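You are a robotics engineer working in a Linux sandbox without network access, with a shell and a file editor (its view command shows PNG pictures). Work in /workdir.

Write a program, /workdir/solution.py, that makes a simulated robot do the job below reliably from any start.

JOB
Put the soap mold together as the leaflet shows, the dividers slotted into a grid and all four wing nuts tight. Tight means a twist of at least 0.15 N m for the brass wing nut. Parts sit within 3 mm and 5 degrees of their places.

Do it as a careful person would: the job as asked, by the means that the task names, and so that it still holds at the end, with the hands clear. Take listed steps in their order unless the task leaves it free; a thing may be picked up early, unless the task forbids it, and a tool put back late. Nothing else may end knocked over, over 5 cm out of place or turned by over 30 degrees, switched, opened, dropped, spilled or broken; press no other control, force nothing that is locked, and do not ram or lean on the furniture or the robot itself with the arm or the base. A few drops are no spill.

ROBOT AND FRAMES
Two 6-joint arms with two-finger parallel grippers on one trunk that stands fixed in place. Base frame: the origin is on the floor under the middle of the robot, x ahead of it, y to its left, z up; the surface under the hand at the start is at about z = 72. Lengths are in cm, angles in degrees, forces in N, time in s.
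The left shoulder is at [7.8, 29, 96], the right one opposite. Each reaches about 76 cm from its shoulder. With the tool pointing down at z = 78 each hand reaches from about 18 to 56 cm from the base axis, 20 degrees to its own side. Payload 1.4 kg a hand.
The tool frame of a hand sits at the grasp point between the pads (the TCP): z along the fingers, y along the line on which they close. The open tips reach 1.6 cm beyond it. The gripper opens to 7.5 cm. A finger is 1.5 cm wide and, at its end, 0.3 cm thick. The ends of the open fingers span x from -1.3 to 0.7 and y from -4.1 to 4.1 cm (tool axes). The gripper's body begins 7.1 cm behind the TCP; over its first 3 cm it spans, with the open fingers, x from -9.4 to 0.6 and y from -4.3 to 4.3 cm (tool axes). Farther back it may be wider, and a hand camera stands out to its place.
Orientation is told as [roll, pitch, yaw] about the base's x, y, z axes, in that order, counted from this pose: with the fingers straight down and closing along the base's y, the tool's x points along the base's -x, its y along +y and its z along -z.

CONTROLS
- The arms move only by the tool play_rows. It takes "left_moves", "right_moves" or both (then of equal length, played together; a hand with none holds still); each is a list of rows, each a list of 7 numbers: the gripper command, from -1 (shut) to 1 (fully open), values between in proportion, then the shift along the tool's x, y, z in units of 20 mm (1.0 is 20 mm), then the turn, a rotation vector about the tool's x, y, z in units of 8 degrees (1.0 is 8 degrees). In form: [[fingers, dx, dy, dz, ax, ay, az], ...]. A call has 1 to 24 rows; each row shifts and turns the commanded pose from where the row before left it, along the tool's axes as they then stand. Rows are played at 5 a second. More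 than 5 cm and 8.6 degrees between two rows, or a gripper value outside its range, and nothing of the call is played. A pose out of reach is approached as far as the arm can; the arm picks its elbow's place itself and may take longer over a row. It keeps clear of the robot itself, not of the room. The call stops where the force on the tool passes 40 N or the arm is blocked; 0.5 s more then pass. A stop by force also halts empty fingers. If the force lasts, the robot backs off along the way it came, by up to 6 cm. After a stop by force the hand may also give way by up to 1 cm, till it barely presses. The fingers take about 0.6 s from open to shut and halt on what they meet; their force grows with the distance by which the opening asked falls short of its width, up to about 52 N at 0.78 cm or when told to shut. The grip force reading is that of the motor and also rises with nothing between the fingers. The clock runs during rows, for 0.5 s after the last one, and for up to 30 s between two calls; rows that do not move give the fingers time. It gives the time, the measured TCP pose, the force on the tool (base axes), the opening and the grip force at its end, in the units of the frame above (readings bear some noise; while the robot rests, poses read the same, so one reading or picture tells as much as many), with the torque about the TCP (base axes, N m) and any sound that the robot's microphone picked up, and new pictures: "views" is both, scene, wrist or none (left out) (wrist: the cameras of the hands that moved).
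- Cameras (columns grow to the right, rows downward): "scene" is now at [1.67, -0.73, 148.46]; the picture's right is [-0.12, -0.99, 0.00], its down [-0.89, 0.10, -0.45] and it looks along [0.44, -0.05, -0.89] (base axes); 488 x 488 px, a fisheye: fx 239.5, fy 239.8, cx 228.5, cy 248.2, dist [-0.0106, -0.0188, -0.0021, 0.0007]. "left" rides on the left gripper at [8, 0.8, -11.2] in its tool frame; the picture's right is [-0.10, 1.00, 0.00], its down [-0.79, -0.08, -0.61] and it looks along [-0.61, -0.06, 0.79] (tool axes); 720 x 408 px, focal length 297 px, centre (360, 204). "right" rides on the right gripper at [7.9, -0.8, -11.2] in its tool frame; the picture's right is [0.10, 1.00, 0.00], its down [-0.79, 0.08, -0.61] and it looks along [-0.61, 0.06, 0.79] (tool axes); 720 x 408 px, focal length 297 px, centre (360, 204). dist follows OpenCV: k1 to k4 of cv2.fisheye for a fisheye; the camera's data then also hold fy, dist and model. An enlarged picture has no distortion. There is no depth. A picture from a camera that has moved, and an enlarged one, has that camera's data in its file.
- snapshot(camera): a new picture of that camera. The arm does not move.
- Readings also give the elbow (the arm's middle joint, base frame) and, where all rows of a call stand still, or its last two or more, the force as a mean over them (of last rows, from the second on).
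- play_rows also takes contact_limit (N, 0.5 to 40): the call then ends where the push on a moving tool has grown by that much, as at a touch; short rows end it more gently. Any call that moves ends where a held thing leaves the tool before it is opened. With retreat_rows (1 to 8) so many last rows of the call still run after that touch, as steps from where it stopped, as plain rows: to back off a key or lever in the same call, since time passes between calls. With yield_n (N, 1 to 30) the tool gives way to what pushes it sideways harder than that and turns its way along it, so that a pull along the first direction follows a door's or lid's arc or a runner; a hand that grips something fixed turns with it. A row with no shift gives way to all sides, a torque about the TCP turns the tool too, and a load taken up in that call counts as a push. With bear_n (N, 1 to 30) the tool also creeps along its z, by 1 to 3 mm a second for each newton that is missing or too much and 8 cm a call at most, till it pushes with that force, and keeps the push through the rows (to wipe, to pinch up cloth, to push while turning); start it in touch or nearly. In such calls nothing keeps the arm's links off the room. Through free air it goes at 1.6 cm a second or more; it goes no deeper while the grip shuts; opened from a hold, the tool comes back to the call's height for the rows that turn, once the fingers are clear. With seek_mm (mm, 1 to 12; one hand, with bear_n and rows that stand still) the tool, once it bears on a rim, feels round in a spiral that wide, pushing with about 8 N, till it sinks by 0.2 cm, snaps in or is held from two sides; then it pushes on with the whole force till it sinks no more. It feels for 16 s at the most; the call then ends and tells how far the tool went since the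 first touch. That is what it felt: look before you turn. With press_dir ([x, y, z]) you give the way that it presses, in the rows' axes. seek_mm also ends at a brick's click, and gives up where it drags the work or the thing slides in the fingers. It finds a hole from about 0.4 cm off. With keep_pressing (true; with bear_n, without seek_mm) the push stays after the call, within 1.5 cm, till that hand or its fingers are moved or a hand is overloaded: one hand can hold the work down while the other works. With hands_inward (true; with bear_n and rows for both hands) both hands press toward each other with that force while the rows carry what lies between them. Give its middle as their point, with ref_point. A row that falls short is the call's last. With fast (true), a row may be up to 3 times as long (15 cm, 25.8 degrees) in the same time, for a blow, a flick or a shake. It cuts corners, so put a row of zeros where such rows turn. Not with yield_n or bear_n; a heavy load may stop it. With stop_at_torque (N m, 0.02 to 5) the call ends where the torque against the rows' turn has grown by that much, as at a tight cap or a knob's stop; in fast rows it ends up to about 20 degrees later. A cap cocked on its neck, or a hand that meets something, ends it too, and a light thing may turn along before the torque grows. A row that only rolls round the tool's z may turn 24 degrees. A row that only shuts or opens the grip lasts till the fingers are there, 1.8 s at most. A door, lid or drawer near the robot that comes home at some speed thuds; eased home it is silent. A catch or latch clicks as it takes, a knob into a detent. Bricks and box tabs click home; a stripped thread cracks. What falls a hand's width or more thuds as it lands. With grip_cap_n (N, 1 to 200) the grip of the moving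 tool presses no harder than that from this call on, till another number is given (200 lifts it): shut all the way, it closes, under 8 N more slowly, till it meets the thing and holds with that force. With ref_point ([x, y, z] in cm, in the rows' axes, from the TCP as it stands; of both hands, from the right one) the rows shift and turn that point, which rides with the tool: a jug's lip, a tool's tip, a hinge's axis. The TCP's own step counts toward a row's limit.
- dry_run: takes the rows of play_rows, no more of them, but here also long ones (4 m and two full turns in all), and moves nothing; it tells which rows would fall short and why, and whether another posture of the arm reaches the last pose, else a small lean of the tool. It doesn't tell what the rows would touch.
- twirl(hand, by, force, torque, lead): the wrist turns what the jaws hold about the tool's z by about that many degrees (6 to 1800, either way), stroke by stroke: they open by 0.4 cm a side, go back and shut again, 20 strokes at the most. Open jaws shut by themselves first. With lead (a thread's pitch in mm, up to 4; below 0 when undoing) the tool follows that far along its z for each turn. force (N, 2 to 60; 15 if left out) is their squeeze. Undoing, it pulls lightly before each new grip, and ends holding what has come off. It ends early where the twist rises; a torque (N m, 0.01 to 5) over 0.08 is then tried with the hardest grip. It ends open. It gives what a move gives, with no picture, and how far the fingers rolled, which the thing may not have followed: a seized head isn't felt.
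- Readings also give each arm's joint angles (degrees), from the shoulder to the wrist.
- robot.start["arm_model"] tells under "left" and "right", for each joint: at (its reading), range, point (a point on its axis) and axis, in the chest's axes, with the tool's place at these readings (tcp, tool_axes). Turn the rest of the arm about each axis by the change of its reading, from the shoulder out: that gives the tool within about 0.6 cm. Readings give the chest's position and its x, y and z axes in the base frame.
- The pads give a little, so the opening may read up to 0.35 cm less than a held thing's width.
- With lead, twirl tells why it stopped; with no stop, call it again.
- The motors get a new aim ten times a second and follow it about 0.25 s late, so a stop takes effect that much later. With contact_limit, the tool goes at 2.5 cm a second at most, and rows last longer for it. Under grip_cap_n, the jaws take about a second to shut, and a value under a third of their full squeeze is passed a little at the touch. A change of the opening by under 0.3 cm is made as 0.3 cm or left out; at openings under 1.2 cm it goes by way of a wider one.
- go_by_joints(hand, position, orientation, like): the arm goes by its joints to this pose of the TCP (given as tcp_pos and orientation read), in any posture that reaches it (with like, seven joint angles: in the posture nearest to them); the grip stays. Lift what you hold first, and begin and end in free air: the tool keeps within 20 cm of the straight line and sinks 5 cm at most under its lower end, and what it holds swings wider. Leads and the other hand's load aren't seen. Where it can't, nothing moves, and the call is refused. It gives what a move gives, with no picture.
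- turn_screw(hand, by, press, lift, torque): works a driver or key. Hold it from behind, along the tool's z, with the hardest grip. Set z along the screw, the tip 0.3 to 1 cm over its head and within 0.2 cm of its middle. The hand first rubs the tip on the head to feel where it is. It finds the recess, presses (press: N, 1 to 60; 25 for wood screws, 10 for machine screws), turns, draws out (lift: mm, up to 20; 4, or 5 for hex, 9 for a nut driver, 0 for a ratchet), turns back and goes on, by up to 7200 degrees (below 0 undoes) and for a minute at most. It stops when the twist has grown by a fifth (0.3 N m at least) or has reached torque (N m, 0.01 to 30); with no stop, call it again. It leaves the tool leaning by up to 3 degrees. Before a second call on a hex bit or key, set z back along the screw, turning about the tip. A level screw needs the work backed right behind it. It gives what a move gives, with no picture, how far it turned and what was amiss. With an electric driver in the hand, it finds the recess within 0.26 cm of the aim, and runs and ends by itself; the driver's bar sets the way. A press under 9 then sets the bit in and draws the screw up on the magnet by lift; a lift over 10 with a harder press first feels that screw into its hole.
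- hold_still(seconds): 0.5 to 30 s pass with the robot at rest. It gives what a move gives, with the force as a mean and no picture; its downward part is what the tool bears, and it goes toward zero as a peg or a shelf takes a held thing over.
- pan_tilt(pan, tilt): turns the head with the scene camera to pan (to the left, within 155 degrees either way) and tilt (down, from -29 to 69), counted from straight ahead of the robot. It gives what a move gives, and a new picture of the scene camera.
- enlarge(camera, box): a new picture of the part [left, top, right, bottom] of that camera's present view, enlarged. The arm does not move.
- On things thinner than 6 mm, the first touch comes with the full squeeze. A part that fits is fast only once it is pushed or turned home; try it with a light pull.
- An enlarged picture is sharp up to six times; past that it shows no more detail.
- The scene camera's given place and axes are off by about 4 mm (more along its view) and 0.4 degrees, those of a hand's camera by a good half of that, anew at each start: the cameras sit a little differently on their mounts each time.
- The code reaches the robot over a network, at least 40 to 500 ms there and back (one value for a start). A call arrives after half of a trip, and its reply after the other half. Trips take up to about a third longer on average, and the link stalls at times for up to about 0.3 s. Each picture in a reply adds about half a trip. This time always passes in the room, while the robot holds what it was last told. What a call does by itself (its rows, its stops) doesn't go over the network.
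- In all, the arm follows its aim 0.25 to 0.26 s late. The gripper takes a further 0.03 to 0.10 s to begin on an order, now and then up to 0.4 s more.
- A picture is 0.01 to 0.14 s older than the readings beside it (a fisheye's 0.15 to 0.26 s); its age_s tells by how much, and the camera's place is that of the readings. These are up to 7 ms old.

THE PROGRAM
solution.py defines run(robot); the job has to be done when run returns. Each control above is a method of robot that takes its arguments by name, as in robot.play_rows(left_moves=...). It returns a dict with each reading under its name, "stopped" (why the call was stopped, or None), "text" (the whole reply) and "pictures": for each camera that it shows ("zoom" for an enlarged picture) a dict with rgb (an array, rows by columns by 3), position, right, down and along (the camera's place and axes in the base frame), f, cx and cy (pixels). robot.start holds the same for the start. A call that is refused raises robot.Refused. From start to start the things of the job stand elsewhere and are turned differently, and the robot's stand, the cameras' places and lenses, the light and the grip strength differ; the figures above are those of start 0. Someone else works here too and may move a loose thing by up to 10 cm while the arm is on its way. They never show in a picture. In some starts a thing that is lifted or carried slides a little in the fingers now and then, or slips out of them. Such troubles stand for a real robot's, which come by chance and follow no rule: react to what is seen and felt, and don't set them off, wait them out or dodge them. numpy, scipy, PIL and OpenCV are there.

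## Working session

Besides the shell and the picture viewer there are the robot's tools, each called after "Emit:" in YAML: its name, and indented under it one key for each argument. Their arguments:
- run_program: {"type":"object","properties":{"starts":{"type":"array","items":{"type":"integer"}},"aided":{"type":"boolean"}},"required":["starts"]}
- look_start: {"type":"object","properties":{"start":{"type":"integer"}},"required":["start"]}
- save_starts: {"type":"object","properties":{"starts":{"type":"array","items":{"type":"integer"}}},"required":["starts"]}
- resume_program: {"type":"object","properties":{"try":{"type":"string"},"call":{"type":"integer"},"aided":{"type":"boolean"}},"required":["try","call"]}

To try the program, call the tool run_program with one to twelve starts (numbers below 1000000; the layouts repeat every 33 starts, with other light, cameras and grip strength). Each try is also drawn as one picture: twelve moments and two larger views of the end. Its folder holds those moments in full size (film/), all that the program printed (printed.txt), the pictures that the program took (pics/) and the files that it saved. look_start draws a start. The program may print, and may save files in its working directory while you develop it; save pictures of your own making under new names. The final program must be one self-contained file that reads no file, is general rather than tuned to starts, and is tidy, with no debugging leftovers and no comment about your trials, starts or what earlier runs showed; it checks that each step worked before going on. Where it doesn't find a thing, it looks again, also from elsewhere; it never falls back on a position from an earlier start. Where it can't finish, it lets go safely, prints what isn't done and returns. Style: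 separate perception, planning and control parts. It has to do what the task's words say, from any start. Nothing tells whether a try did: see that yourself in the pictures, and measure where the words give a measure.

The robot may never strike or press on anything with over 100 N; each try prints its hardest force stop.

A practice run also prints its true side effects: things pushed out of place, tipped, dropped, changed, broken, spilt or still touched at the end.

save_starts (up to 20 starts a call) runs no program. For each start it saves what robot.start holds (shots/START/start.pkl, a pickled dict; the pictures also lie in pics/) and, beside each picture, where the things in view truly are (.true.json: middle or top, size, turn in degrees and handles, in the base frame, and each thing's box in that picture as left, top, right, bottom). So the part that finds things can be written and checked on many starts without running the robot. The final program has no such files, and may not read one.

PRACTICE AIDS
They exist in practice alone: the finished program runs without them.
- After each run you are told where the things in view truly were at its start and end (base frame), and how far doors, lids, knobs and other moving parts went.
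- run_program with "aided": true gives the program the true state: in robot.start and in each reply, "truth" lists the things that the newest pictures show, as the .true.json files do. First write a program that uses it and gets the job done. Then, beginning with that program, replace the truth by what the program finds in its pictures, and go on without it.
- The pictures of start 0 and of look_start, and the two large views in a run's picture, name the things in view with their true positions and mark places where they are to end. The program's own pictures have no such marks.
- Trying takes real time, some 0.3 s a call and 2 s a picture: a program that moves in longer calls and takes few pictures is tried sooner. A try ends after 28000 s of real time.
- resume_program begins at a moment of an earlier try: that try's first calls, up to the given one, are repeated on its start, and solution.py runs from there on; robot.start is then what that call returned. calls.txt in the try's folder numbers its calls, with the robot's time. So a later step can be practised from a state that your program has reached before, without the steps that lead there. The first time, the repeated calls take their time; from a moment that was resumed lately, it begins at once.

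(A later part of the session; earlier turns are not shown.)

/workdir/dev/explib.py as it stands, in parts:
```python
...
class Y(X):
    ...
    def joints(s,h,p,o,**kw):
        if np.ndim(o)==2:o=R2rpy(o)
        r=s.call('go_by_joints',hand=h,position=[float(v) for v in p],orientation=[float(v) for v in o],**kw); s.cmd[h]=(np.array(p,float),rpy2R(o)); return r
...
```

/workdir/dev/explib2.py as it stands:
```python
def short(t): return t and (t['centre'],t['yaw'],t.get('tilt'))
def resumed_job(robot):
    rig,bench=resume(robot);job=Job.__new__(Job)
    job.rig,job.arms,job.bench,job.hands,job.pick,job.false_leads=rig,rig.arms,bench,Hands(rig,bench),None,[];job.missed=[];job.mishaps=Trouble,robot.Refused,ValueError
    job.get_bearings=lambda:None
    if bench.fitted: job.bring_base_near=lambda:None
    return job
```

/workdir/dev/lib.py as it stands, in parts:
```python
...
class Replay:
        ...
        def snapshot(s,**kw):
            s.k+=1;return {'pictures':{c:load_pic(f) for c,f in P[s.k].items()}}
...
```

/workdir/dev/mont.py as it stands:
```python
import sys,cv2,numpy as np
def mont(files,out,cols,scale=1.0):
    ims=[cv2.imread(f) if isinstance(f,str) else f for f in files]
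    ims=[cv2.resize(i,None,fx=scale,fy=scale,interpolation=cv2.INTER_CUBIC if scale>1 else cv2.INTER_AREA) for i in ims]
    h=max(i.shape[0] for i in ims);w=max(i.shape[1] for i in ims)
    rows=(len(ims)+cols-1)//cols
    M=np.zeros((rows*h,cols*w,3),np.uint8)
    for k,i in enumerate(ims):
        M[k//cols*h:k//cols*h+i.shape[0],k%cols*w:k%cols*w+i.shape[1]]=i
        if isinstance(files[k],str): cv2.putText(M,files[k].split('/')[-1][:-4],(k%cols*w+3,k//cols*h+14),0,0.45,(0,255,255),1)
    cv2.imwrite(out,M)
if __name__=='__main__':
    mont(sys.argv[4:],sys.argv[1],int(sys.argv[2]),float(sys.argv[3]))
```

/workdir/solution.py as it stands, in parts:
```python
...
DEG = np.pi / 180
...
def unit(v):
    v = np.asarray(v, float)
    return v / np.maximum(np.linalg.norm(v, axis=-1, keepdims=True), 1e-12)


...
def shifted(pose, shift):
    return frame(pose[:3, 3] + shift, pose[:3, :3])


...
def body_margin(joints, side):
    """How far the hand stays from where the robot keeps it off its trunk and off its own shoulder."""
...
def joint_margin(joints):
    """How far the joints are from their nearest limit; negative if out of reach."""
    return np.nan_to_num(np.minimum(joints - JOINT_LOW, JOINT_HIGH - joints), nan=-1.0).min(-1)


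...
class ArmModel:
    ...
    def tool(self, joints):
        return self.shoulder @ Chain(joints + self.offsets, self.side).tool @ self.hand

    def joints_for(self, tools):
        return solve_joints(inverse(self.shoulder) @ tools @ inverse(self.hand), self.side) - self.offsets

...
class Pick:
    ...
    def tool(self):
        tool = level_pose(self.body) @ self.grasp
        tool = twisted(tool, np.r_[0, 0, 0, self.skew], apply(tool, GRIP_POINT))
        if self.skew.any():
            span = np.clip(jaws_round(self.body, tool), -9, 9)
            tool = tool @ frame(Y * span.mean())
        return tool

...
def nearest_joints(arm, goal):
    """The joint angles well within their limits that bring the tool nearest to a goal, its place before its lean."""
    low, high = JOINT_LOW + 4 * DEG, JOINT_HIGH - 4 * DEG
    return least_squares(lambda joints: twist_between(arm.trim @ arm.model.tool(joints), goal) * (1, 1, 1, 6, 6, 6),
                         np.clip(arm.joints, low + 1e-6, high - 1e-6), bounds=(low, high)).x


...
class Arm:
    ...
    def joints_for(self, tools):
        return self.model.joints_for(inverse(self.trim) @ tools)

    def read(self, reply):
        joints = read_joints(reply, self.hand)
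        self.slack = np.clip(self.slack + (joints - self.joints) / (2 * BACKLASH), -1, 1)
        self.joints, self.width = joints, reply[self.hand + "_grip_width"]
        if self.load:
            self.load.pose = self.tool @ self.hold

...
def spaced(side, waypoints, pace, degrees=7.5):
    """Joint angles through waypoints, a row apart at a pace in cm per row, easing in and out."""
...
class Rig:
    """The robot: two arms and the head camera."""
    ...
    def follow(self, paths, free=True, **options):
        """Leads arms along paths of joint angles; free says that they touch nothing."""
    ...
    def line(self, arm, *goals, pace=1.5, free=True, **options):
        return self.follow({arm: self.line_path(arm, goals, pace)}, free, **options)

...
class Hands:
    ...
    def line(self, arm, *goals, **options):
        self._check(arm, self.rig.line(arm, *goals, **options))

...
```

Emit:
run_program:
  starts: [136,151,65,95,96,97,98,99,100,101,102,104]

```text
start 136: the program ran to its end; ended at 2021 s after 1071 calls; force stops 0; side effects: none; picture: runs/057_start136/film.png
truly, at the start (base frame, cm): long mold wall middle [45.5, 6.5, 74.5], turned -3.0 degrees; short mold wall middle [57.9, -38.3, 74.5], turned 81.0 degrees; dark clamp bar middle [47.5, -58.6, 72.6], turned -135.0 degrees; long mold wall middle [57.1, 13.3, 74.5], turned 4.0 degrees; short mold wall middle [64.9, -39.1, 74.5], turned -78.0 degrees; dark clamp bar middle [34.0, 34.1, 72.6], turned -66.0 degrees; long white divider middle [53.4, 26.6, 75.0], turned 6.0 degrees; long white divider middle [53.9, 22.4, 75.0], turned 6.0 degrees; short green divider middle [47.1, -32.7, 75.0], turned -21.0 degrees; short green divider middle [45.6, -36.6, 75.0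], turned -21.0 degrees; short green divider middle [44.1, -40.5, 75.0], turned -21.0 degrees; short green divider middle [42.6, -44.5, 75.0], turned -21.0 degrees; brass wing nut middle [72.9, 6.9, 72.7], turned -7.0 degrees; brass wing nut middle [38.3, -23.0, 72.7], turned -94.0 degrees; brass wing nut middle [35.5, -1.8, 72.7], turned 48.0 degrees; brass wing nut middle [34.3, -9.2, 72.7], turned -153.0 degrees
truly, at the end (base frame, cm): long mold wall middle [28.0, -12.0, 76.9], turned 89.0 degrees; dark clamp bar middle [36.2, -23.5, 80.0], turned -1.0 degrees; long mold wall middle [44.7, -12.3, 76.9], turned -91.0 degrees; short mold wall middle [36.2, -23.5, 76.9], turned 179.0 degrees; dark clamp bar middle [36.5, -0.8, 80.0], turned 179.0 degrees; long white divider middle [38.8, -12.3, 76.6], turned -91.0 degrees; long white divider middle [33.8, -12.2, 76.6], turned -91.0 degrees; short green divider middle [36.4, -5.7, 76.6], turned -1.0 degrees; short green divider middle [36.3, -14.4, 76.6], turned 0.0 degrees; short green divider middle [36.3, -18.7, 76.6], turned 0.0 degrees; short green divider middle [36.4, -10.0, 76.6], turned 0.0 degrees; brass wing nut middle [28.0, -0.7, 81.5], turned 25.0 degrees; brass wing nut middle [27.6, -23.3, 81.5], turned -98.0 degrees; brass wing nut middle [44.8, -23.6, 81.5], turned 70.0 degrees; brass wing nut middle [45.2, -1.0, 81.5], turned -76.0 degrees; turner motor middle [43.0, 64.5, 75.8], turned -90.0 degrees
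Setback at 1578 s: the nut is not where it was.
Setback at 1616 s: the nut is not where it was.
The mold is together and all four wing nuts are tight.

start 151: the program ran to its end; ended at 2101 s after 1091 calls; force stops 1, the hardest at 40 N; side effects: none; picture: runs/057_start151/film.png
truly, at the start (base frame, cm): long mold wall middle [51.9, 17.9, 74.5], turned -6.0 degrees; short mold wall middle [46.3, -44.2, 74.5], turned 179.0 degrees; dark clamp bar middle [51.4, -55.4, 72.6], turned -179.0 degrees; long mold wall middle [55.4, 24.5, 74.5], turned 2.0 degrees; short mold wall middle [73.5, -41.1, 74.5], turned 60.0 degrees; dark clamp bar middle [41.7, 41.3, 72.6], turned 106.0 degrees; long white divider middle [59.4, 35.6, 75.0], turned 11.0 degrees; long white divider middle [60.2, 31.5, 75.0], turned 11.0 degrees; short green divider middle [43.2, -24.9, 75.0], turned -8.0 degrees; short green divider middle [42.6, -29.1, 75.0], turned -8.0 degrees; short green divider middle [42.0, -33.3, 75.0], turned -8.0 degrees; short green divider middle [41.5, -37.4, 75.0], turned -8.0 degrees; brass wing nut middle [34.8, 5.6, 72.7], turned -59.0 degrees; brass wing nut middle [29.6, -15.0, 72.7], turned 16.0 degrees; brass wing nut middle [26.9, 13.1, 72.7], turned 110.0 degrees; brass wing nut middle [69.4, -6.6, 72.7], turned -129.0 degrees
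truly, at the end (base frame, cm): long mold wall middle [44.7, -1.3, 76.9], turned -93.0 degrees; short mold wall middle [35.9, -12.3, 76.9], turned 177.0 degrees; dark clamp bar middle [36.0, -12.3, 80.0], turned 178.0 degrees; long mold wall middle [28.1, -0.6, 76.9], turned 87.0 degrees; dark clamp bar middle [37.0, 10.3, 80.0], turned -3.0 degrees; long white divider middle [38.9, -1.2, 76.6], turned -92.0 degrees; long white divider middle [33.9, -1.0, 76.6], turned -92.0 degrees; short green divider middle [36.6, 5.4, 76.6], turned -2.0 degrees; short green divider middle [36.5, 1.1, 76.6], turned -2.0 degrees; short green divider middle [36.2, -7.5, 76.6], turned -2.0 degrees; short green divider middle [36.3, -3.2, 76.6], turned -2.0 degrees; brass wing nut middle [45.6, 10.0, 81.5], turned 58.0 degrees; brass wing nut middle [44.6, -12.6, 81.5], turned 104.0 degrees; brass wing nut middle [28.4, 10.7, 81.5], turned 32.0 degrees; turner motor middle [43.0, 74.5, 75.8], turned -90.0 degrees; wide divider holder middle [42.3, -31.3, 73.0], turned -98.0 degrees
The mold is together and all four wing nuts are tight.

start 65: the program ran to its end; ended at 1998 s after 1012 calls; force stops 0; side effects: none; picture: runs/057_start65/film.png
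truly, at the start (base frame, cm): long mold wall middle [33.0, 28.0, 74.5], turned 69.0 degrees; short mold wall middle [73.5, -30.0, 74.5], turned 174.0 degrees; dark clamp bar middle [54.1, -37.0, 72.6], turned 16.0 degrees; long mold wall middle [63.9, 32.7, 74.5], turned -10.0 degrees; short mold wall middle [66.5, -19.4, 74.5], turned -48.0 degrees; dark clamp bar middle [54.9, 55.8, 72.6], turned 3.0 degrees; long white divider middle [51.8, 45.8, 75.0], turned 13.0 degrees; long white divider middle [52.8, 41.7, 75.0], turned 13.0 degrees; short green divider middle [52.0, -12.7, 75.0], turned 0.0 degrees; short green divider middle [52.0, -16.9, 75.0], turned 0.0 degrees; short green divider middle [52.0, -21.1, 75.0], turned 0.0 degrees; short green divider middle [52.0, -25.3, 75.0], turned 0.0 degrees; brass wing nut middle [44.8, -6.2, 72.7], turned 138.0 degrees; brass wing nut middle [34.4, -0.1, 72.7], turned 16.0 degrees; brass wing nut middle [37.3, -6.3, 72.7], turned 85.0 degrees; brass wing nut middle [44.9, 3.7, 72.7], turned 22.0 degrees
truly, at the end (base frame, cm): long mold wall middle [27.0, 5.2, 76.9], turned 89.0 degrees; short mold wall middle [35.1, -6.3, 76.9], turned 179.0 degrees; dark clamp bar middle [35.1, -6.2, 80.0], turned 0.0 degrees; long mold wall middle [43.7, 4.9, 76.9], turned -91.0 degrees; short mold wall middle [35.4, 16.4, 76.9], turned -1.0 degrees; dark clamp bar middle [35.4, 16.4, 80.0], turned 0.0 degrees; long white divider middle [37.7, 4.9, 76.6], turned -91.0 degrees; long white divider middle [32.8, 5.0, 76.6], turned -91.0 degrees; short green divider middle [35.3, 11.4, 76.6], turned -1.0 degrees; short green divider middle [35.3, 7.1, 76.6], turned -1.0 degrees; short green divider middle [35.3, 2.8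, 76.6], turned -1.0 degrees; short green divider middle [35.2, -1.5, 76.6], turned -1.0 degrees; brass wing nut middle [26.6, -6.1, 81.5], turned -62.0 degrees; brass wing nut middle [43.8, -6.3, 81.5], turned 92.0 degrees
Setback at 104 s: the nut is not where it was.
The mold is together and all four wing nuts are tight.

start 95: the program ran to its end; ended at 1880 s after 973 calls; force stops 0; side effects: none; picture: runs/057_start95/film.png
truly, at the start (base frame, cm): long mold wall middle [55.2, 12.6, 74.5], turned -4.0 degrees; short mold wall middle [66.2, -47.4, 74.5], turned -12.0 degrees; dark clamp bar middle [39.1, -59.2, 72.6], turned 93.0 degrees; long mold wall middle [26.1, 1.0, 74.5], turned -54.0 degrees; short mold wall middle [64.8, -35.8, 74.5], turned -102.0 degrees; dark clamp bar middle [51.3, 36.6, 72.6], turned -39.0 degrees; long white divider middle [51.4, 24.8, 75.0], turned 8.0 degrees; long white divider middle [52.0, 20.7, 75.0], turned 8.0 degrees; short green divider middle [45.6, -31.9, 75.0], turned 7.0 degrees; short green divider middle [46.1, -36.1, 75.0], turned 7.0 degrees; short green divider middle [46.6, -40.3, 75.0], turned 7.0 degrees; short green divider middle [47.2, -44.4, 75.0], turned 7.0 degrees; brass wing nut middle [38.4, -14.3, 72.7], turned -24.0 degrees; brass wing nut middle [40.5, -25.6, 72.7], turned -113.0 degrees; brass wing nut middle [38.8, 0.3, 72.7], turned 102.0 degrees; brass wing nut middle [32.1, -17.7, 72.7], turned -169.0 degrees
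truly, at the end (base frame, cm): long mold wall middle [44.2, -5.3, 76.9], turned -92.0 degrees; short mold wall middle [36.2, 6.3, 76.9], turned -2.0 degrees; dark clamp bar middle [35.5, -16.3, 80.0], turned 178.0 degrees; long mold wall middle [27.5, -4.7, 76.9], turned 88.0 degrees; short mold wall middle [35.4, -16.3, 76.9], turned 178.0 degrees; dark clamp bar middle [36.3, 6.3, 80.0], turned -2.0 degrees; long white divider middle [38.3, -5.2, 76.6], turned -92.0 degrees; long white divider middle [33.4, -5.0, 76.6], turned -92.0 degrees; short green divider middle [36.0, 1.4, 76.6], turned -2.0 degrees; short green divider middle [35.9, -2.9, 76.6], turned -2.0 degrees; short green divider middle [35.8, -7.2, 76.6], turned -2.0 degrees; short green divider middle [35.6, -11.5, 76.6], turned -2.0 degrees; brass wing nut middle [44.9, 6.0, 81.5], turned -137.0 degrees; brass wing nut middle [26.8, -15.9, 81.5], turned -89.0 degrees; turner motor middle [43.0, 64.5, 75.8], turned -90.0 degrees; brown setting egg middle [42.7, 73.0, 75.8], turned -90.0 degrees
The mold is together and all four wing nuts are tight.

start 96: the program ran to its end; ended at 1850 s after 955 calls; force stops 1, the hardest at 40 N; side effects: none; picture: runs/057_start96/film.png
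truly, at the start (base frame, cm): long mold wall middle [53.0, 13.0, 74.5], turned 0.0 degrees; short mold wall middle [59.9, -36.4, 74.5], turned -90.0 degrees; dark clamp bar middle [32.2, -51.2, 72.6], turned -164.0 degrees; long mold wall middle [39.7, 18.3, 74.5], turned 173.0 degrees; short mold wall middle [72.0, -40.7, 74.5], turned 156.0 degrees; dark clamp bar middle [56.4, 38.9, 72.6], turned 170.0 degrees; long white divider middle [52.0, 29.1, 75.0], turned 0.0 degrees; long white divider middle [52.0, 24.9, 75.0], turned 0.0 degrees; short green divider middle [47.1, -28.8, 75.0], turned 12.0 degrees; short green divider middle [48.0, -32.9, 75.0], turned 12.0 degrees; short green divider middle [48.9, -37.0, 75.0], turned 12.0 degrees; short green divider middle [49.7, -41.1, 75.0], turned 12.0 degrees; brass wing nut middle [37.5, -13.6, 72.7], turned 136.0 degrees; brass wing nut middle [36.7, -19.8, 72.7], turned -95.0 degrees; brass wing nut middle [30.8, -0.2, 72.7], turned 154.0 degrees; brass wing nut middle [27.6, -29.3, 72.7], turned -16.0 degrees
truly, at the end (base frame, cm): long mold wall middle [43.2, -5.1, 76.9], turned -94.0 degrees; dark clamp bar middle [34.1, -15.8, 80.0], turned 176.0 degrees; long mold wall middle [26.5, -4.0, 76.9], turned 86.0 degrees; short mold wall middle [34.2, -15.9, 76.9], turned 176.0 degrees; dark clamp bar middle [35.6, 6.7, 80.0], turned 176.0 degrees; long white divider middle [37.3, -4.8, 76.6], turned -94.0 degrees; long white divider middle [32.4, -4.5, 76.6], turned -94.0 degrees; short green divider middle [35.3, 1.9, 76.6], turned -3.0 degrees; short green divider middle [34.8, -6.8, 76.6], turned -4.0 degrees; short green divider middle [35.0, -2.5, 76.6], turned -4.0 degrees; short green divider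 middle [34.5, -11.1, 76.6], turned -4.0 degrees; brass wing nut middle [25.5, -15.2, 81.5], turned 105.0 degrees; brass wing nut middle [44.2, 6.2, 81.5], turned -148.0 degrees; turner motor middle [43.0, 69.5, 75.8], turned -90.0 degrees; brown setting egg middle [42.7, 78.0, 75.8], turned -90.0 degrees
Setback at 68 s: the nut is not where it was.
The mold is together and all four wing nuts are tight.

start 97: the program ran to its end; ended at 1075 s after 596 calls; force stops 0; side effects: none; picture: runs/057_start97/film.png
truly, at the start (base frame, cm): long mold wall middle [53.1, 12.6, 74.5], turned -4.0 degrees; short mold wall middle [57.7, -56.7, 74.5], turned 155.0 degrees; dark clamp bar middle [50.0, -49.6, 72.6], turned 0.0 degrees; long mold wall middle [31.2, 3.4, 74.5], turned 110.0 degrees; short mold wall middle [68.7, -36.5, 74.5], turned 108.0 degrees; dark clamp bar middle [64.4, 39.0, 72.6], turned 173.0 degrees; long white divider middle [44.0, 30.3, 75.0], turned 4.0 degrees; long white divider middle [44.3, 26.1, 75.0], turned 4.0 degrees; short green divider middle [52.4, -31.1, 75.0], turned 15.0 degrees; short green divider middle [53.5, -35.2, 75.0], turned 15.0 degrees; short green divider middle [54.6, -39.3, 75.0], turned 15.0 degrees; short green divider middle [55.6, -43.3, 75.0], turned 15.0 degrees; brass wing nut middle [56.7, 20.7, 72.7], turned -106.0 degrees; brass wing nut middle [43.2, 19.3, 72.7], turned -64.0 degrees; brass wing nut middle [43.6, -25.1, 72.7], turned 175.0 degrees; wide divider holder middle [54.0, -37.2, 73.0], turned -75.0 degrees
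truly, at the end (base frame, cm): long mold wall middle [44.2, -4.4, 76.9], turned -91.0 degrees; short mold wall middle [35.6, -15.6, 76.9], turned 179.0 degrees; dark clamp bar middle [35.7, -15.5, 80.0], turned -1.0 degrees; long mold wall middle [27.5, -4.1, 76.9], turned 89.0 degrees; short mold wall middle [36.0, 7.1, 76.9], turned -1.0 degrees; dark clamp bar middle [36.1, 7.1, 80.0], turned 179.0 degrees; long white divider middle [38.3, -4.3, 76.6], turned -91.0 degrees; long white divider middle [33.3, -4.2, 76.6], turned -91.0 degrees; short green divider middle [35.8, -6.5, 76.6], turned -1.0 degrees; short green divider middle [35.7, -10.8, 76.6], turned -1.0 degrees; short green divider middle [36.0, 2.3, 76.6], turned -1.0 degrees; short green divider middle [35.8, -2.2, 76.6], turned -1.0 degrees; brass wing nut middle [33.3, -39.5, 72.6], turned 32.0 degrees; brass wing nut middle [44.7, 6.9, 81.5], turned 39.0 degrees; turner motor middle [43.0, 69.5, 75.8], turned -90.0 degrees; brown setting egg middle [42.7, 78.0, 75.8], turned -90.0 degrees
Setback at 256 s: the short wall has slipped out of the fingers.
Setback at 910 s: the nut did not come to sit well in the fingers.
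Setback at 938 s: the nut did not come to sit well in the fingers.
Setback at 968 s: the nut did not come to sit well in the fingers.
Setback at 1042 s: the left arm was stopped: a pose was out of reach.
Setback at 1045 s: the left arm was stopped: a pose was out of reach.
Setback at 1048 s: the left arm was stopped: a pose was out of reach.
Setback at 1049 s: the left arm was stopped: a pose was out of reach.
Setback at 1051 s: the left arm was stopped: a pose was out of reach.
Setback at 1052 s: the left arm was stopped: a pose was out of reach.
Setback at 1054 s: the left arm was stopped: a pose was out of reach.
Setback at 1055 s: the left arm was stopped: a pose was out of reach.
Setback at 1057 s: the left arm was stopped: a pose was out of reach.
Setback at 1058 s: the left arm was stopped: a pose was out of reach.
Setback at 1060 s: the left arm was stopped: a pose was out of reach.
Setback at 1061 s: the left arm was stopped: a pose was out of reach.
While letting go: the left arm was stopped: a pose was out of reach
Not done, because the left arm was stopped: a pose was out of reach. Still to fit: 3 x nut; nuts not tight: 3.

start 98: the program ran to its end; ended at 2386 s after 1086 calls; force stops 0; side effects: none; picture: runs/057_start98/film.png
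truly, at the start (base frame, cm): long mold wall middle [33.0, 28.0, 74.5], turned 69.0 degrees; short mold wall middle [73.5, -30.0, 74.5], turned 174.0 degrees; dark clamp bar middle [54.1, -37.0, 72.6], turned 16.0 degrees; long mold wall middle [63.9, 32.7, 74.5], turned -10.0 degrees; short mold wall middle [66.5, -19.4, 74.5], turned -48.0 degrees; dark clamp bar middle [54.9, 55.8, 72.6], turned 3.0 degrees; long white divider middle [51.8, 45.8, 75.0], turned 13.0 degrees; long white divider middle [52.8, 41.7, 75.0], turned 13.0 degrees; short green divider middle [52.0, -12.7, 75.0], turned 0.0 degrees; short green divider middle [52.0, -16.9, 75.0], turned 0.0 degrees; short green divider middle [52.0, -21.1, 75.0], turned 0.0 degrees; short green divider middle [52.0, -25.3, 75.0], turned 0.0 degrees; brass wing nut middle [44.8, -6.2, 72.7], turned 138.0 degrees; brass wing nut middle [34.4, -0.1, 72.7], turned 16.0 degrees; brass wing nut middle [37.3, -6.3, 72.7], turned 85.0 degrees; brass wing nut middle [44.9, 3.7, 72.7], turned 22.0 degrees
truly, at the end (base frame, cm): long mold wall middle [26.3, 6.7, 76.9], turned 89.0 degrees; short mold wall middle [34.5, -4.7, 76.9], turned 180.0 degrees; dark clamp bar middle [34.6, -4.8, 80.0], turned 0.0 degrees; long mold wall middle [43.0, 6.5, 76.9], turned -90.0 degrees; short mold wall middle [34.7, 17.9, 76.9], turned 0.0 degrees; dark clamp bar middle [34.8, 17.9, 80.0], turned 0.0 degrees; long white divider middle [37.0, 6.5, 76.6], turned -90.0 degrees; long white divider middle [32.1, 6.5, 76.6], turned -90.0 degrees; short green divider middle [34.6, 13.0, 76.6], turned 0.0 degrees; short green divider middle [34.5, 8.6, 76.6], turned 0.0 degrees; short green divider middle [34.6, 4.3, 76.6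], turned 0.0 degrees; short green divider middle [34.6, 0.0, 76.6], turned -1.0 degrees; brass wing nut middle [26.0, -4.6, 81.5], turned 120.0 degrees; brass wing nut middle [43.2, -4.8, 81.5], turned 106.0 degrees
Setback at 112 s: the nut is not where it was.
Setback at 1992 s: the nut does not go into its seat.
The mold is together and all four wing nuts are tight.

start 99: the program ran to its end; ended at 1815 s after 960 calls; force stops 0; side effects: none; picture: runs/057_start99/film.png
truly, at the start (base frame, cm): long mold wall middle [49.6, 15.8, 74.5], turned 1.0 degrees; short mold wall middle [59.3, -30.0, 74.5], turned -83.0 degrees; dark clamp bar middle [38.5, -48.8, 72.6], turned -29.0 degrees; long mold wall middle [59.3, 23.3, 74.5], turned -4.0 degrees; short mold wall middle [68.0, -28.6, 74.5], turned -96.0 degrees; dark clamp bar middle [56.2, 46.7, 72.6], turned 139.0 degrees; long white divider middle [49.4, 33.7, 75.0], turned 2.0 degrees; long white divider middle [49.5, 29.5, 75.0], turned 2.0 degrees; short green divider middle [45.6, -20.9, 75.0], turned 5.0 degrees; short green divider middle [46.0, -25.1, 75.0], turned 5.0 degrees; short green divider middle [46.4, -29.3, 75.0], turned 5.0 degrees; short green divider middle [46.8, -33.4, 75.0], turned 5.0 degrees; brass wing nut middle [40.3, -7.5, 72.7], turned 163.0 degrees; brass wing nut middle [35.6, -20.3, 72.7], turned -95.0 degrees; brass wing nut middle [36.9, 5.0, 72.7], turned 28.0 degrees; brass wing nut middle [39.4, -38.6, 72.7], turned 1.0 degrees
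truly, at the end (base frame, cm): long mold wall middle [42.7, -2.8, 76.9], turned -92.0 degrees; short mold wall middle [33.9, -13.8, 76.9], turned 178.0 degrees; dark clamp bar middle [34.0, -13.7, 80.0], turned -2.0 degrees; long mold wall middle [26.0, -2.1, 76.9], turned 88.0 degrees; short mold wall middle [34.7, 8.9, 76.9], turned -2.0 degrees; dark clamp bar middle [34.7, 8.8, 80.0], turned 178.0 degrees; long white divider middle [36.7, -2.6, 76.6], turned -92.0 degrees; long white divider middle [31.8, -2.4, 76.6], turned -92.0 degrees; short green divider middle [34.4, 4.0, 76.6], turned -2.0 degrees; short green divider middle [34.0, -9.0, 76.6], turned -2.0 degrees; short green divider middle [34.2, -4.7, 76.6], turned -2.0 degrees; short green divider middle [34.4, -0.3, 76.6], turned -2.0 degrees; brass wing nut middle [25.3, -13.4, 81.5], turned -76.0 degrees; brass wing nut middle [43.3, 8.5, 81.5], turned 59.0 degrees; turner motor middle [43.0, 74.5, 75.8], turned -90.0 degrees; brown setting egg middle [42.7, 83.0, 75.8], turned -90.0 degrees
The mold is together and all four wing nuts are tight.

start 100: the program ran to its end; ended at 1965 s after 1061 calls; force stops 0; side effects: none; picture: runs/057_start100/film.png
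truly, at the start (base frame, cm): long mold wall middle [53.5, 7.7, 74.5], turned -5.0 degrees; short mold wall middle [76.3, -38.8, 74.5], turned -8.0 degrees; dark clamp bar middle [36.0, -35.4, 72.6], turned 92.0 degrees; long mold wall middle [60.6, 14.7, 74.5], turned -1.0 degrees; short mold wall middle [44.5, -53.0, 74.5], turned 7.0 degrees; dark clamp bar middle [46.7, 36.2, 72.6], turned -172.0 degrees; long white divider middle [55.6, 28.8, 75.0], turned 1.0 degrees; long white divider middle [55.7, 24.6, 75.0], turned 1.0 degrees; short green divider middle [49.4, -32.6, 75.0], turned 8.0 degrees; short green divider middle [50.0, -36.8, 75.0], turned 8.0 degrees; short green divider middle [50.5, -40.9, 75.0], turned 8.0 degrees; short green divider middle [51.1, -45.1, 75.0], turned 8.0 degrees; brass wing nut middle [32.4, -17.0, 72.7], turned -30.0 degrees; brass wing nut middle [39.6, -6.0, 72.7], turned 84.0 degrees; brass wing nut middle [31.1, -27.2, 72.7], turned 130.0 degrees; brass wing nut middle [35.4, 6.6, 72.7], turned -177.0 degrees
truly, at the end (base frame, cm): long mold wall middle [27.1, -3.1, 76.9], turned 86.0 degrees; short mold wall middle [34.6, -15.0, 76.9], turned 176.0 degrees; dark clamp bar middle [34.7, -14.9, 80.0], turned -4.0 degrees; long mold wall middle [43.8, -4.3, 76.9], turned -94.0 degrees; dark clamp bar middle [36.2, 7.6, 80.0], turned 175.0 degrees; long white divider middle [37.9, -4.0, 76.6], turned -94.0 degrees; long white divider middle [33.0, -3.6, 76.6], turned -94.0 degrees; short green divider middle [35.6, -1.6, 76.6], turned -4.0 degrees; short green divider middle [35.3, -6.0, 76.6], turned -4.0 degrees; short green divider middle [34.9, -10.3, 76.6], turned -4.0 degrees; short green divider middle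 [35.9, 2.7, 76.6], turned -4.0 degrees; brass wing nut middle [44.8, 7.0, 81.5], turned 31.0 degrees; brass wing nut middle [43.2, -15.5, 81.5], turned -104.0 degrees; brass wing nut middle [26.0, -14.3, 81.5], turned -171.0 degrees; brass wing nut middle [27.7, 8.3, 81.5], turned 16.0 degrees; turner motor middle [43.0, 64.5, 75.8], turned -90.0 degrees
Setback at 212 s: the nut did not come to sit well in the fingers.
Setback at 800 s: the bar does not go into its seat.
The mold is together and all four wing nuts are tight.

start 101: the program ran to its end; ended at 2200 s after 1084 calls; force stops 0; side effects: none; picture: runs/057_start101/film.png
truly, at the start (base frame, cm): long mold wall middle [55.7, 19.3, 74.5], turned -2.0 degrees; short mold wall middle [73.7, -5.5, 74.5], turned 84.0 degrees; dark clamp bar middle [54.8, -47.6, 72.6], turned 151.0 degrees; long mold wall middle [58.0, 23.6, 74.5], turned 0.0 degrees; short mold wall middle [68.4, -31.7, 74.5], turned 120.0 degrees; dark clamp bar middle [60.2, 47.8, 72.6], turned -178.0 degrees; long white divider middle [55.5, 37.1, 75.0], turned -11.0 degrees; long white divider middle [54.6, 32.9, 75.0], turned -11.0 degrees; short green divider middle [52.3, -25.1, 75.0], turned 5.0 degrees; short green divider middle [52.7, -29.2, 75.0], turned 5.0 degrees; short green divider middle [53.1, -33.4, 75.0], turned 5.0 degrees; short green divider middle [53.5, -37.6, 75.0], turned 5.0 degrees; brass wing nut middle [45.6, -5.5, 72.7], turned 34.0 degrees; brass wing nut middle [42.6, 3.4, 72.7], turned 51.0 degrees; brass wing nut middle [41.4, -21.7, 72.7], turned 36.0 degrees; brass wing nut middle [35.9, -0.4, 72.7], turned 128.0 degrees
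truly, at the end (base frame, cm): long mold wall middle [26.1, -0.6, 76.9], turned 89.0 degrees; short mold wall middle [34.6, 10.6, 76.9], turned -1.0 degrees; dark clamp bar middle [34.3, -12.0, 80.0], turned 179.0 degrees; long mold wall middle [42.8, -0.8, 76.9], turned -91.0 degrees; short mold wall middle [34.3, -12.0, 76.9], turned 179.0 degrees; dark clamp bar middle [34.6, 10.6, 80.0], turned 179.0 degrees; long white divider middle [32.0, -0.8, 76.6], turned -91.0 degrees; long white divider middle [36.9, -0.8, 76.6], turned -91.0 degrees; short green divider middle [34.5, 1.3, 76.6], turned 0.0 degrees; short green divider middle [34.3, -7.3, 76.6], turned 0.0 degrees; short green divider middle [34.4, -2.9, 76.6], turned -1.0 degrees; short green divider middle [34.5, 5.7, 76.6], turned 0.0 degrees; brass wing nut middle [25.7, -11.9, 81.5], turned 106.0 degrees; brass wing nut middle [43.3, 10.4, 81.5], turned -143.0 degrees; turner motor middle [48.0, 74.5, 75.8], turned -90.0 degrees
The mold is together and all four wing nuts are tight.

start 102: the program ran to its end; ended at 2049 s after 964 calls; force stops 0; side effects: none; picture: runs/057_start102/film.png
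truly, at the start (base frame, cm): long mold wall middle [57.0, 18.9, 74.5], turned -2.0 degrees; short mold wall middle [36.7, 1.9, 74.5], turned 102.0 degrees; dark clamp bar middle [56.9, -49.1, 72.6], turned -5.0 degrees; long mold wall middle [47.3, 24.4, 74.5], turned 3.0 degrees; short mold wall middle [61.6, -32.1, 74.5], turned 83.0 degrees; dark clamp bar middle [38.9, 43.8, 72.6], turned 129.0 degrees; long white divider middle [59.4, 37.2, 75.0], turned 7.0 degrees; long white divider middle [59.9, 33.0, 75.0], turned 7.0 degrees; short green divider middle [47.3, -22.6, 75.0], turned -9.0 degrees; short green divider middle [46.7, -26.7, 75.0], turned -9.0 degrees; short green divider middle [46.0, -30.9, 75.0], turned -9.0 degrees; short green divider middle [45.4, -35.0, 75.0], turned -9.0 degrees; brass wing nut middle [34.1, -10.2, 72.7], turned -91.0 degrees; brass wing nut middle [29.1, -14.4, 72.7], turned -142.0 degrees; brass wing nut middle [31.2, 3.2, 72.7], turned -98.0 degrees; brass wing nut middle [53.5, -42.5, 72.7], turned -15.0 degrees
truly, at the end (base frame, cm): long mold wall middle [44.1, 1.5, 76.9], turned -93.0 degrees; short mold wall middle [36.3, 13.2, 76.9], turned -3.0 degrees; dark clamp bar middle [35.1, -9.4, 80.0], turned -3.0 degrees; long mold wall middle [27.4, 2.3, 76.9], turned 87.0 degrees; short mold wall middle [35.1, -9.4, 76.9], turned 177.0 degrees; dark clamp bar middle [36.3, 13.2, 80.0], turned 177.0 degrees; long white divider middle [38.1, 1.8, 76.6], turned -93.0 degrees; long white divider middle [33.2, 2.0, 76.6], turned -93.0 degrees; short green divider middle [36.0, 8.4, 76.6], turned -3.0 degrees; short green divider middle [35.8, 4.0, 76.6], turned -3.0 degrees; short green divider middle [35.3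, -4.6, 76.6], turned -3.0 degrees; brass wing nut middle [43.7, -9.8, 81.5], turned -98.0 degrees; brass wing nut middle [26.6, -8.9, 81.5], turned -65.0 degrees; turner motor middle [43.0, 74.5, 75.8], turned -90.0 degrees; brown setting egg middle [42.7, 83.0, 75.8], turned -90.0 degrees
The mold is together and all four wing nuts are tight.

start 104: the program ran to its end; ended at 2242 s after 1105 calls; force stops 0; side effects: none; picture: runs/057_start104/film.png
truly, at the start (base frame, cm): long mold wall middle [54.8, 10.9, 74.5], turned 1.0 degrees; short mold wall middle [54.3, -34.6, 74.5], turned -90.0 degrees; dark clamp bar middle [46.7, -54.0, 72.6], turned -17.0 degrees; long mold wall middle [52.9, 16.3, 74.5], turned -1.0 degrees; short mold wall middle [70.5, -36.6, 74.5], turned -49.0 degrees; dark clamp bar middle [45.9, 37.8, 72.6], turned 8.0 degrees; long white divider middle [44.8, 27.7, 75.0], turned -14.0 degrees; long white divider middle [43.8, 23.6, 75.0], turned -14.0 degrees; short green divider middle [42.5, -27.2, 75.0], turned 6.0 degrees; short green divider middle [43.0, -31.4, 75.0], turned 6.0 degrees; short green divider middle [43.4, -35.5, 75.0], turned 6.0 degrees; short green divider middle [43.8, -39.7, 75.0], turned 6.0 degrees; brass wing nut middle [39.9, -4.4, 72.7], turned -94.0 degrees; brass wing nut middle [23.8, 3.8, 72.7], turned -141.0 degrees; brass wing nut middle [29.2, 0.7, 72.7], turned 54.0 degrees; brass wing nut middle [34.0, -20.4, 72.7], turned -30.0 degrees
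truly, at the end (base frame, cm): long mold wall middle [46.7, -7.3, 76.9], turned -91.0 degrees; short mold wall middle [38.1, -18.5, 76.9], turned 179.0 degrees; dark clamp bar middle [38.1, -18.5, 80.0], turned -1.0 degrees; long mold wall middle [29.9, -7.0, 76.9], turned 89.0 degrees; dark clamp bar middle [38.5, 4.1, 80.0], turned -1.0 degrees; long white divider middle [40.8, -7.3, 76.6], turned -91.0 degrees; long white divider middle [35.9, -7.3, 76.6], turned -91.0 degrees; short green divider middle [38.4, -0.8, 76.6], turned -1.0 degrees; short green divider middle [38.3, -5.1, 76.6], turned -1.0 degrees; short green divider middle [38.3, -9.5, 76.6], turned -1.0 degrees; short green divider middle [38.2, -13.7, 76.6], turned -1.0 degrees; brass wing nut middle [47.1, 3.9, 81.5], turned 33.0 degrees; brass wing nut middle [29.4, -18.3, 81.5], turned 74.0 degrees; turner motor middle [43.0, 69.5, 75.8], turned -90.0 degrees; brown setting egg middle [42.7, 78.0, 75.8], turned -90.0 degrees; wide divider holder middle [43.2, -33.5, 73.0], turned -84.0 degrees
Setback at 1359 s: the fingers did not close well on the nut in the mold.
Setback at 1447 s: the fingers did not close well on the nut in the mold.
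The mold is together and all four wing nuts are tight.
```

```bash
cd /workdir; ls runs/057_start97 runs/057_start97/film; tail -45 runs/057_start97/calls.txt | cut -c1-200; ls runs/057_start97/pics | tail -12
```

```text
runs/057_start97:
calls.txt
film
film.png
pics
printed.txt
solution.py

runs/057_start97/film:
00_0s.png
01_63s.png
02_92s.png
03_141s.png
04_178s.png
05_255s.png
06_318s.png
07_447s.png
08_560s.png
09_788s.png
10_935s.png
11_1075s.png
552 1018.5 s play_rows
553 1019.5 s play_rows
554 1020.7 s play_rows
555 1020.7 s snapshot
556 1020.8 s enlarge
557 1026.9 s play_rows
558 1030.6 s play_rows
559 1031.6 s play_rows
560 1033.1 s hold_still
561 1034.7 s play_rows
562 1036.2 s hold_still
563 1037.5 s play_rows
564 1039.0 s hold_still
565 1041.0 s play_rows
566 1041.8 s play_rows
567 1042.5 s play_rows
568 1043.5 s play_rows
569 1044.2 s play_rows
570 1045.0 s play_rows
571 1046.0 s play_rows
572 1046.7 s play_rows
573 1047.5 s play_rows
574 1048.3 s play_rows
575 1049.0 s play_rows
576 1049.8 s play_rows
577 1050.6 s play_rows
578 1051.3 s play_rows
579 1052.2 s play_rows
580 1053.0 s play_rows
581 1053.7 s play_rows
582 1054.5 s play_rows
583 1055.2 s play_rows
584 1056.0 s play_rows
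585 1056.8 s play_rows
586 1057.5 s play_rows
587 1058.3 s play_rows
588 1059.0 s play_rows
589 1059.8 s play_rows
590 1060.6 s play_rows
591 1061.3 s play_rows
592 1062.1 s play_rows
593 1062.9 s play_rows
594 1068.3 s play_rows
595 1073.7 s play_rows
596 1074.8 s play_rows
593_left.json
593_left.png
594_zoom.json
594_zoom.png
596_left.json
596_left.png
597_zoom.json
597_zoom.png
604_left.json
604_left.png
605_zoom.json
605_zoom.png
```

View /workdir/runs/057_start97/film.png

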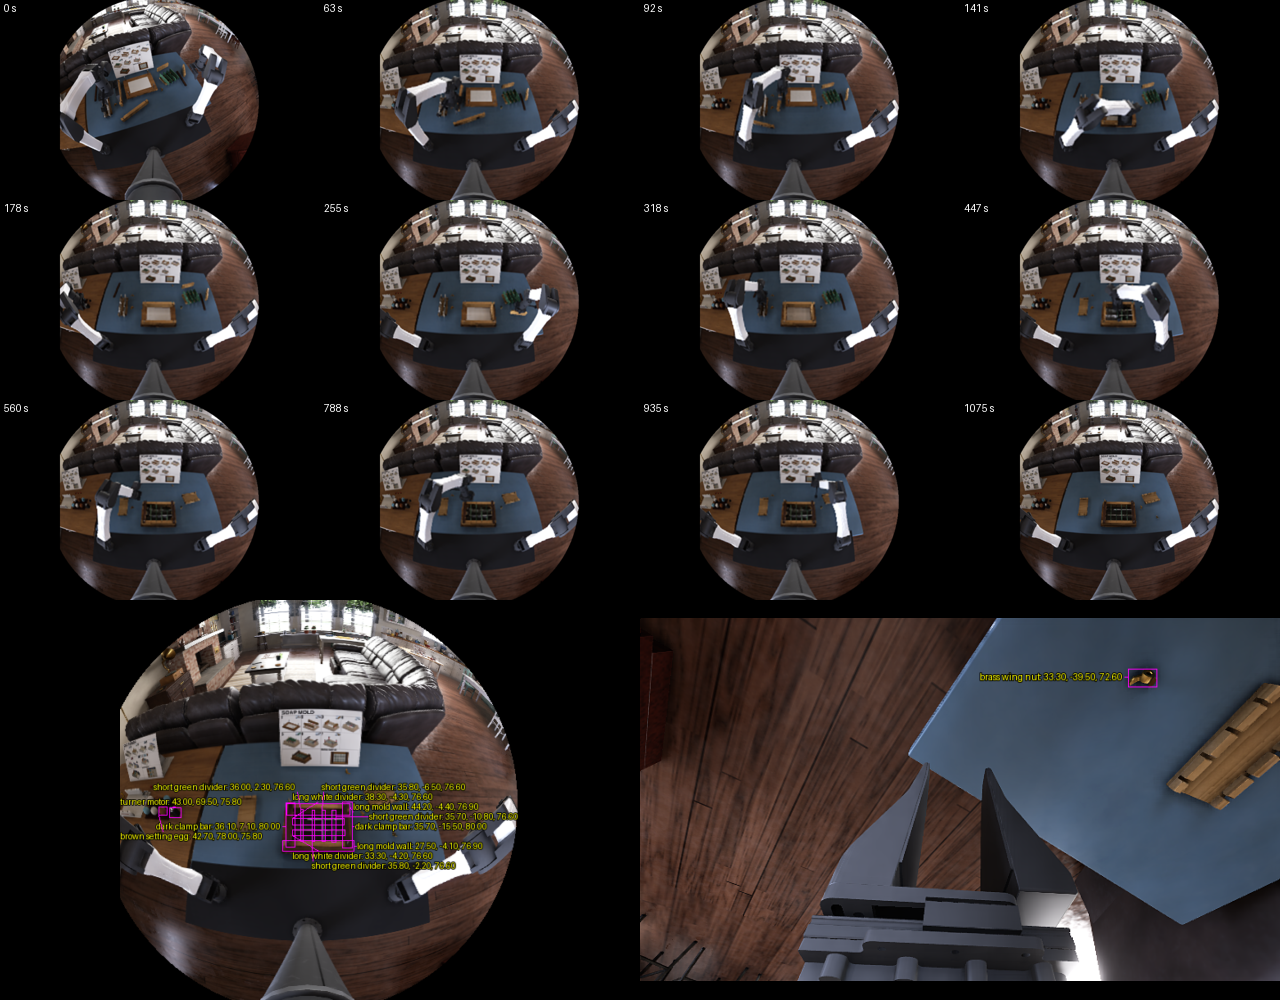

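```bash
cd /workdir; sed -n 478,566p runs/057_start97/calls.txt | awk '{printf "%s:%s:%s ", $1,$2,substr($4,1,4)}'; echo; python3 - <<'E'
import glob,json,os
fs=sorted(glob.glob('runs/057_start97/pics/*.json'),key=lambda f:int(os.path.basename(f).split('_')[0]))
for f in fs[-26:]:
    d=json.load(open(f)); print(os.path.basename(f),[round(v,1) for v in d['position']],[round(v,2) for v in d['along']])
E
cd runs/057_start97/pics; python3 /workdir/dev/mont.py /tmp/m.png 3 0.6 $(ls *.png | sort -n | tail -12)
```

```text
478:894.3:enla 479:896.0:play 480:897.6:hold 481:898.3:play 482:899.9:hold 483:900.6:play 484:901.4:play 485:902.2:play 486:903.7:hold 487:904.7:play 488:906.2:hold 489:907.2:play 490:908.7:hold 491:909.9:play 492:911.0:play 493:916.4:play 494:917.6:play 495:917.6:enla 496:917.7:enla 497:917.8:enla 498:929.7:play 499:930.8:play 500:930.9:snap 501:931.0:enla 502:933.1:play 503:933.9:play 504:934.6:play 505:935.4:play 506:936.3:play 507:937.3:play 508:938.4:play 509:939.6:play 510:945.0:play 511:946.2:play 512:946.2:enla 513:946.3:enla 514:946.4:enla 515:958.6:play 516:959.8:play 517:959.8:snap 518:959.9:enla 519:961.7:play 520:962.4:play 521:963.2:play 522:964.0:play 523:964.7:play 524:965.7:play 525:966.6:play 526:967.8:play 527:969.0:play 528:974.4:play 529:975.5:play 530:975.6:enla 531:975.6:enla 532:975.7:enla 533:988.5:play 534:988.6:snap 535:988.7:enla 536:989.8:play 537:992.0:play 538:993.5:hold 539:994.7:play 540:996.2:hold 541:1000.8:play 542:1002.0:play 543:1002.9:play 544:1003.0:snap 545:1003.0:enla 546:1014.0:play 547:1014.0:snap 548:1014.1:enla 549:1016.3:play 550:1017.0:play 551:1017.8:play 552:1018.5:play 553:1019.5:play 554:1020.7:play 555:1020.7:snap 556:1020.8:enla 557:1026.9:play 558:1030.6:play 559:1031.6:play 560:1033.1:hold 561:1034.7:play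 562:1036.2:hold 563:1037.5:play 564:1039.0:hold 565:1041.0:play 566:1041.8:play 
486_zoom.json [40.6, -2.9, 91.2] [0.33, 0.73, -0.6]
518_left.json [33.9, 5.0, 93.8] [0.78, 0.17, -0.61]
519_zoom.json [33.9, 5.0, 93.8] [0.78, 0.17, -0.61]
524_right.json [54.4, -22.5, 81.9] [0.96, 0.23, -0.19]
525_zoom.json [54.4, -22.5, 81.9] [0.96, 0.23, -0.19]
542_zoom.json [2.3, 0.0, 149.1] [0.53, 0.0, -0.85]
543_zoom.json [2.4, 0.0, 149.1] [0.53, 0.0, -0.85]
544_zoom.json [2.4, 0.0, 149.1] [0.53, 0.0, -0.85]
547_right.json [52.4, -19.0, 79.6] [1.0, -0.08, -0.04]
548_zoom.json [52.4, -19.0, 79.6] [1.0, -0.08, -0.04]
560_zoom.json [2.4, 0.0, 149.1] [0.53, 0.0, -0.85]
561_zoom.json [2.4, 0.0, 149.1] [0.53, 0.0, -0.85]
562_zoom.json [2.4, 0.0, 149.1] [0.53, 0.0, -0.85]
565_right.json [53.7, -23.9, 81.6] [0.95, 0.25, -0.19]
566_zoom.json [53.7, -23.9, 81.6] [0.95, 0.25, -0.19]
578_zoom.json [2.4, 0.0, 149.1] [0.53, 0.0, -0.85]
579_zoom.json [2.4, 0.0, 149.1] [0.53, 0.0, -0.85]
580_zoom.json [2.4, 0.0, 149.1] [0.53, 0.0, -0.85]
583_left.json [49.0, 17.9, 88.3] [0.68, 0.27, -0.68]
584_zoom.json [49.0, 17.9, 88.3] [0.68, 0.27, -0.68]
593_left.json [43.8, 15.4, 85.7] [0.74, 0.3, -0.6]
594_zoom.json [43.8, 15.4, 85.7] [0.74, 0.3, -0.6]
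596_left.json [51.0, 32.1, 83.6] [0.15, -0.89, -0.43]
597_zoom.json [51.0, 32.1, 83.6] [0.15, -0.89, -0.43]
604_left.json [51.7, 31.2, 82.3] [0.1, -0.9, -0.42]
605_zoom.json [51.7, 31.2, 82.3] [0.1, -0.9, -0.42]
```

View /tmp/m.png

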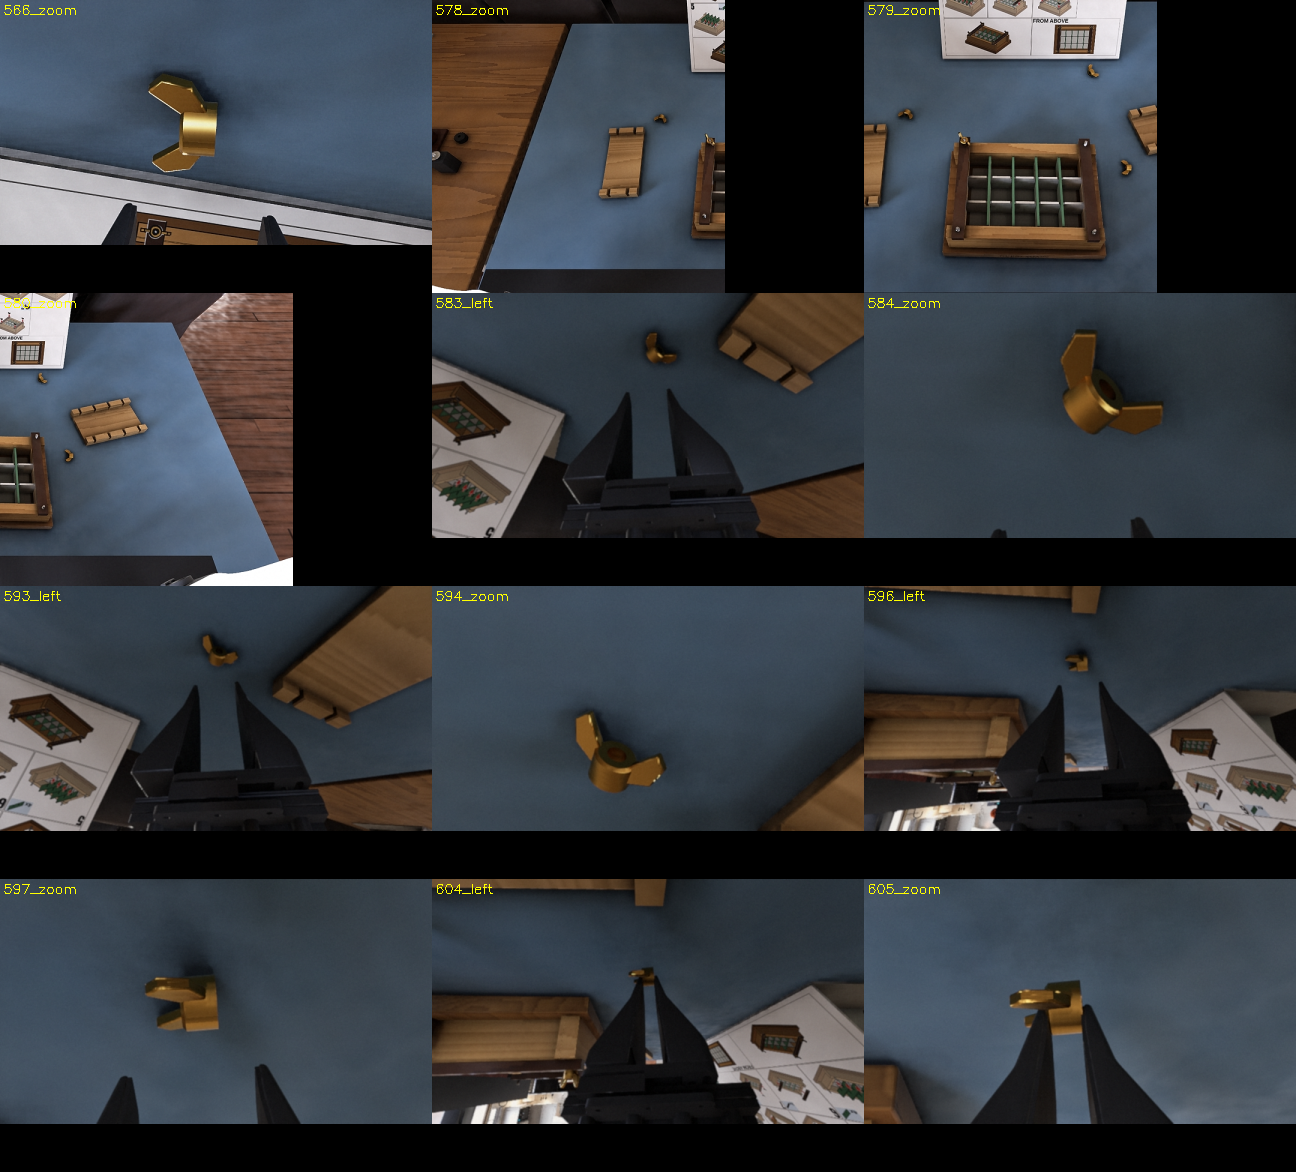

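```bash
cd /workdir; cat dev/mk.sh; cat dev/e22.py | head -20; cat > dev/e30.py <<'E'
def run(robot):
    np.set_printoptions(precision=2,suppress=True,linewidth=200)
    print(robot.start["text"][:1500])
    rig=Rig(robot);arm=rig.arms[0]
    print('joints',arm.joints/DEG,'body',body_margin(arm.joints[None],arm.side),'margin',joint_margin(arm.joints)/DEG)
    robot.snapshot(camera="left");robot.enlarge(camera="scene",box=[170,190,400,360])
    for k in range(2):
        goals = [shifted(arm.tool, 3.5 * unit(Z - lean * arm.tool[:3, 2])) for lean in (0.5, 1, 3)]
        print([ (arm.joints_for(g)/DEG, body_margin(arm.joints_for(g)[None],arm.side)) for g in goals])
        print(rig.line(arm,goals[0]),rig.reply["text"][:420],arm.joints/DEG)
        print(rig.follow({arm: spaced(arm.side, [arm.joints, nearest_joints(arm, goals[0])], 1.5)}),rig.reply["text"][:420],arm.joints/DEG)
E
cp solution.py dev/bak/solution_057.py; cat dev/src/*.py > /tmp/s.py; python3 - <<'E'
s=open('/workdir/dev/bak/solution_057.py').read()
open('/workdir/solution.py','w').write(s+'\n'+open('/workdir/dev/e30.py').read())
E
python3 -m py_compile solution.py
```

```text
#!/bin/sh
# usage: mk.sh eN [state.pkl ...]
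cd /workdir; E=$1; shift; cat dev/src/*.py dev/rig.py > solution.py
python3 -c "
import base64,sys,pickle,zlib
print('import base64,zlib\nSTATES=pickle.loads(zlib.decompress(base64.b64decode(%r)))'%base64.b64encode(zlib.compress(pickle.dumps([pickle.load(open(f,'rb')) for f in sys.argv[1:]]))))" "$@" >> solution.py
cat dev/explib2.py dev/$E.py >> solution.py; python3 -m py_compile solution.py
def go(robot):
    MAX_CALLS[0]=1500;MAX_WALL[0]=3600
    job_run(robot)
```

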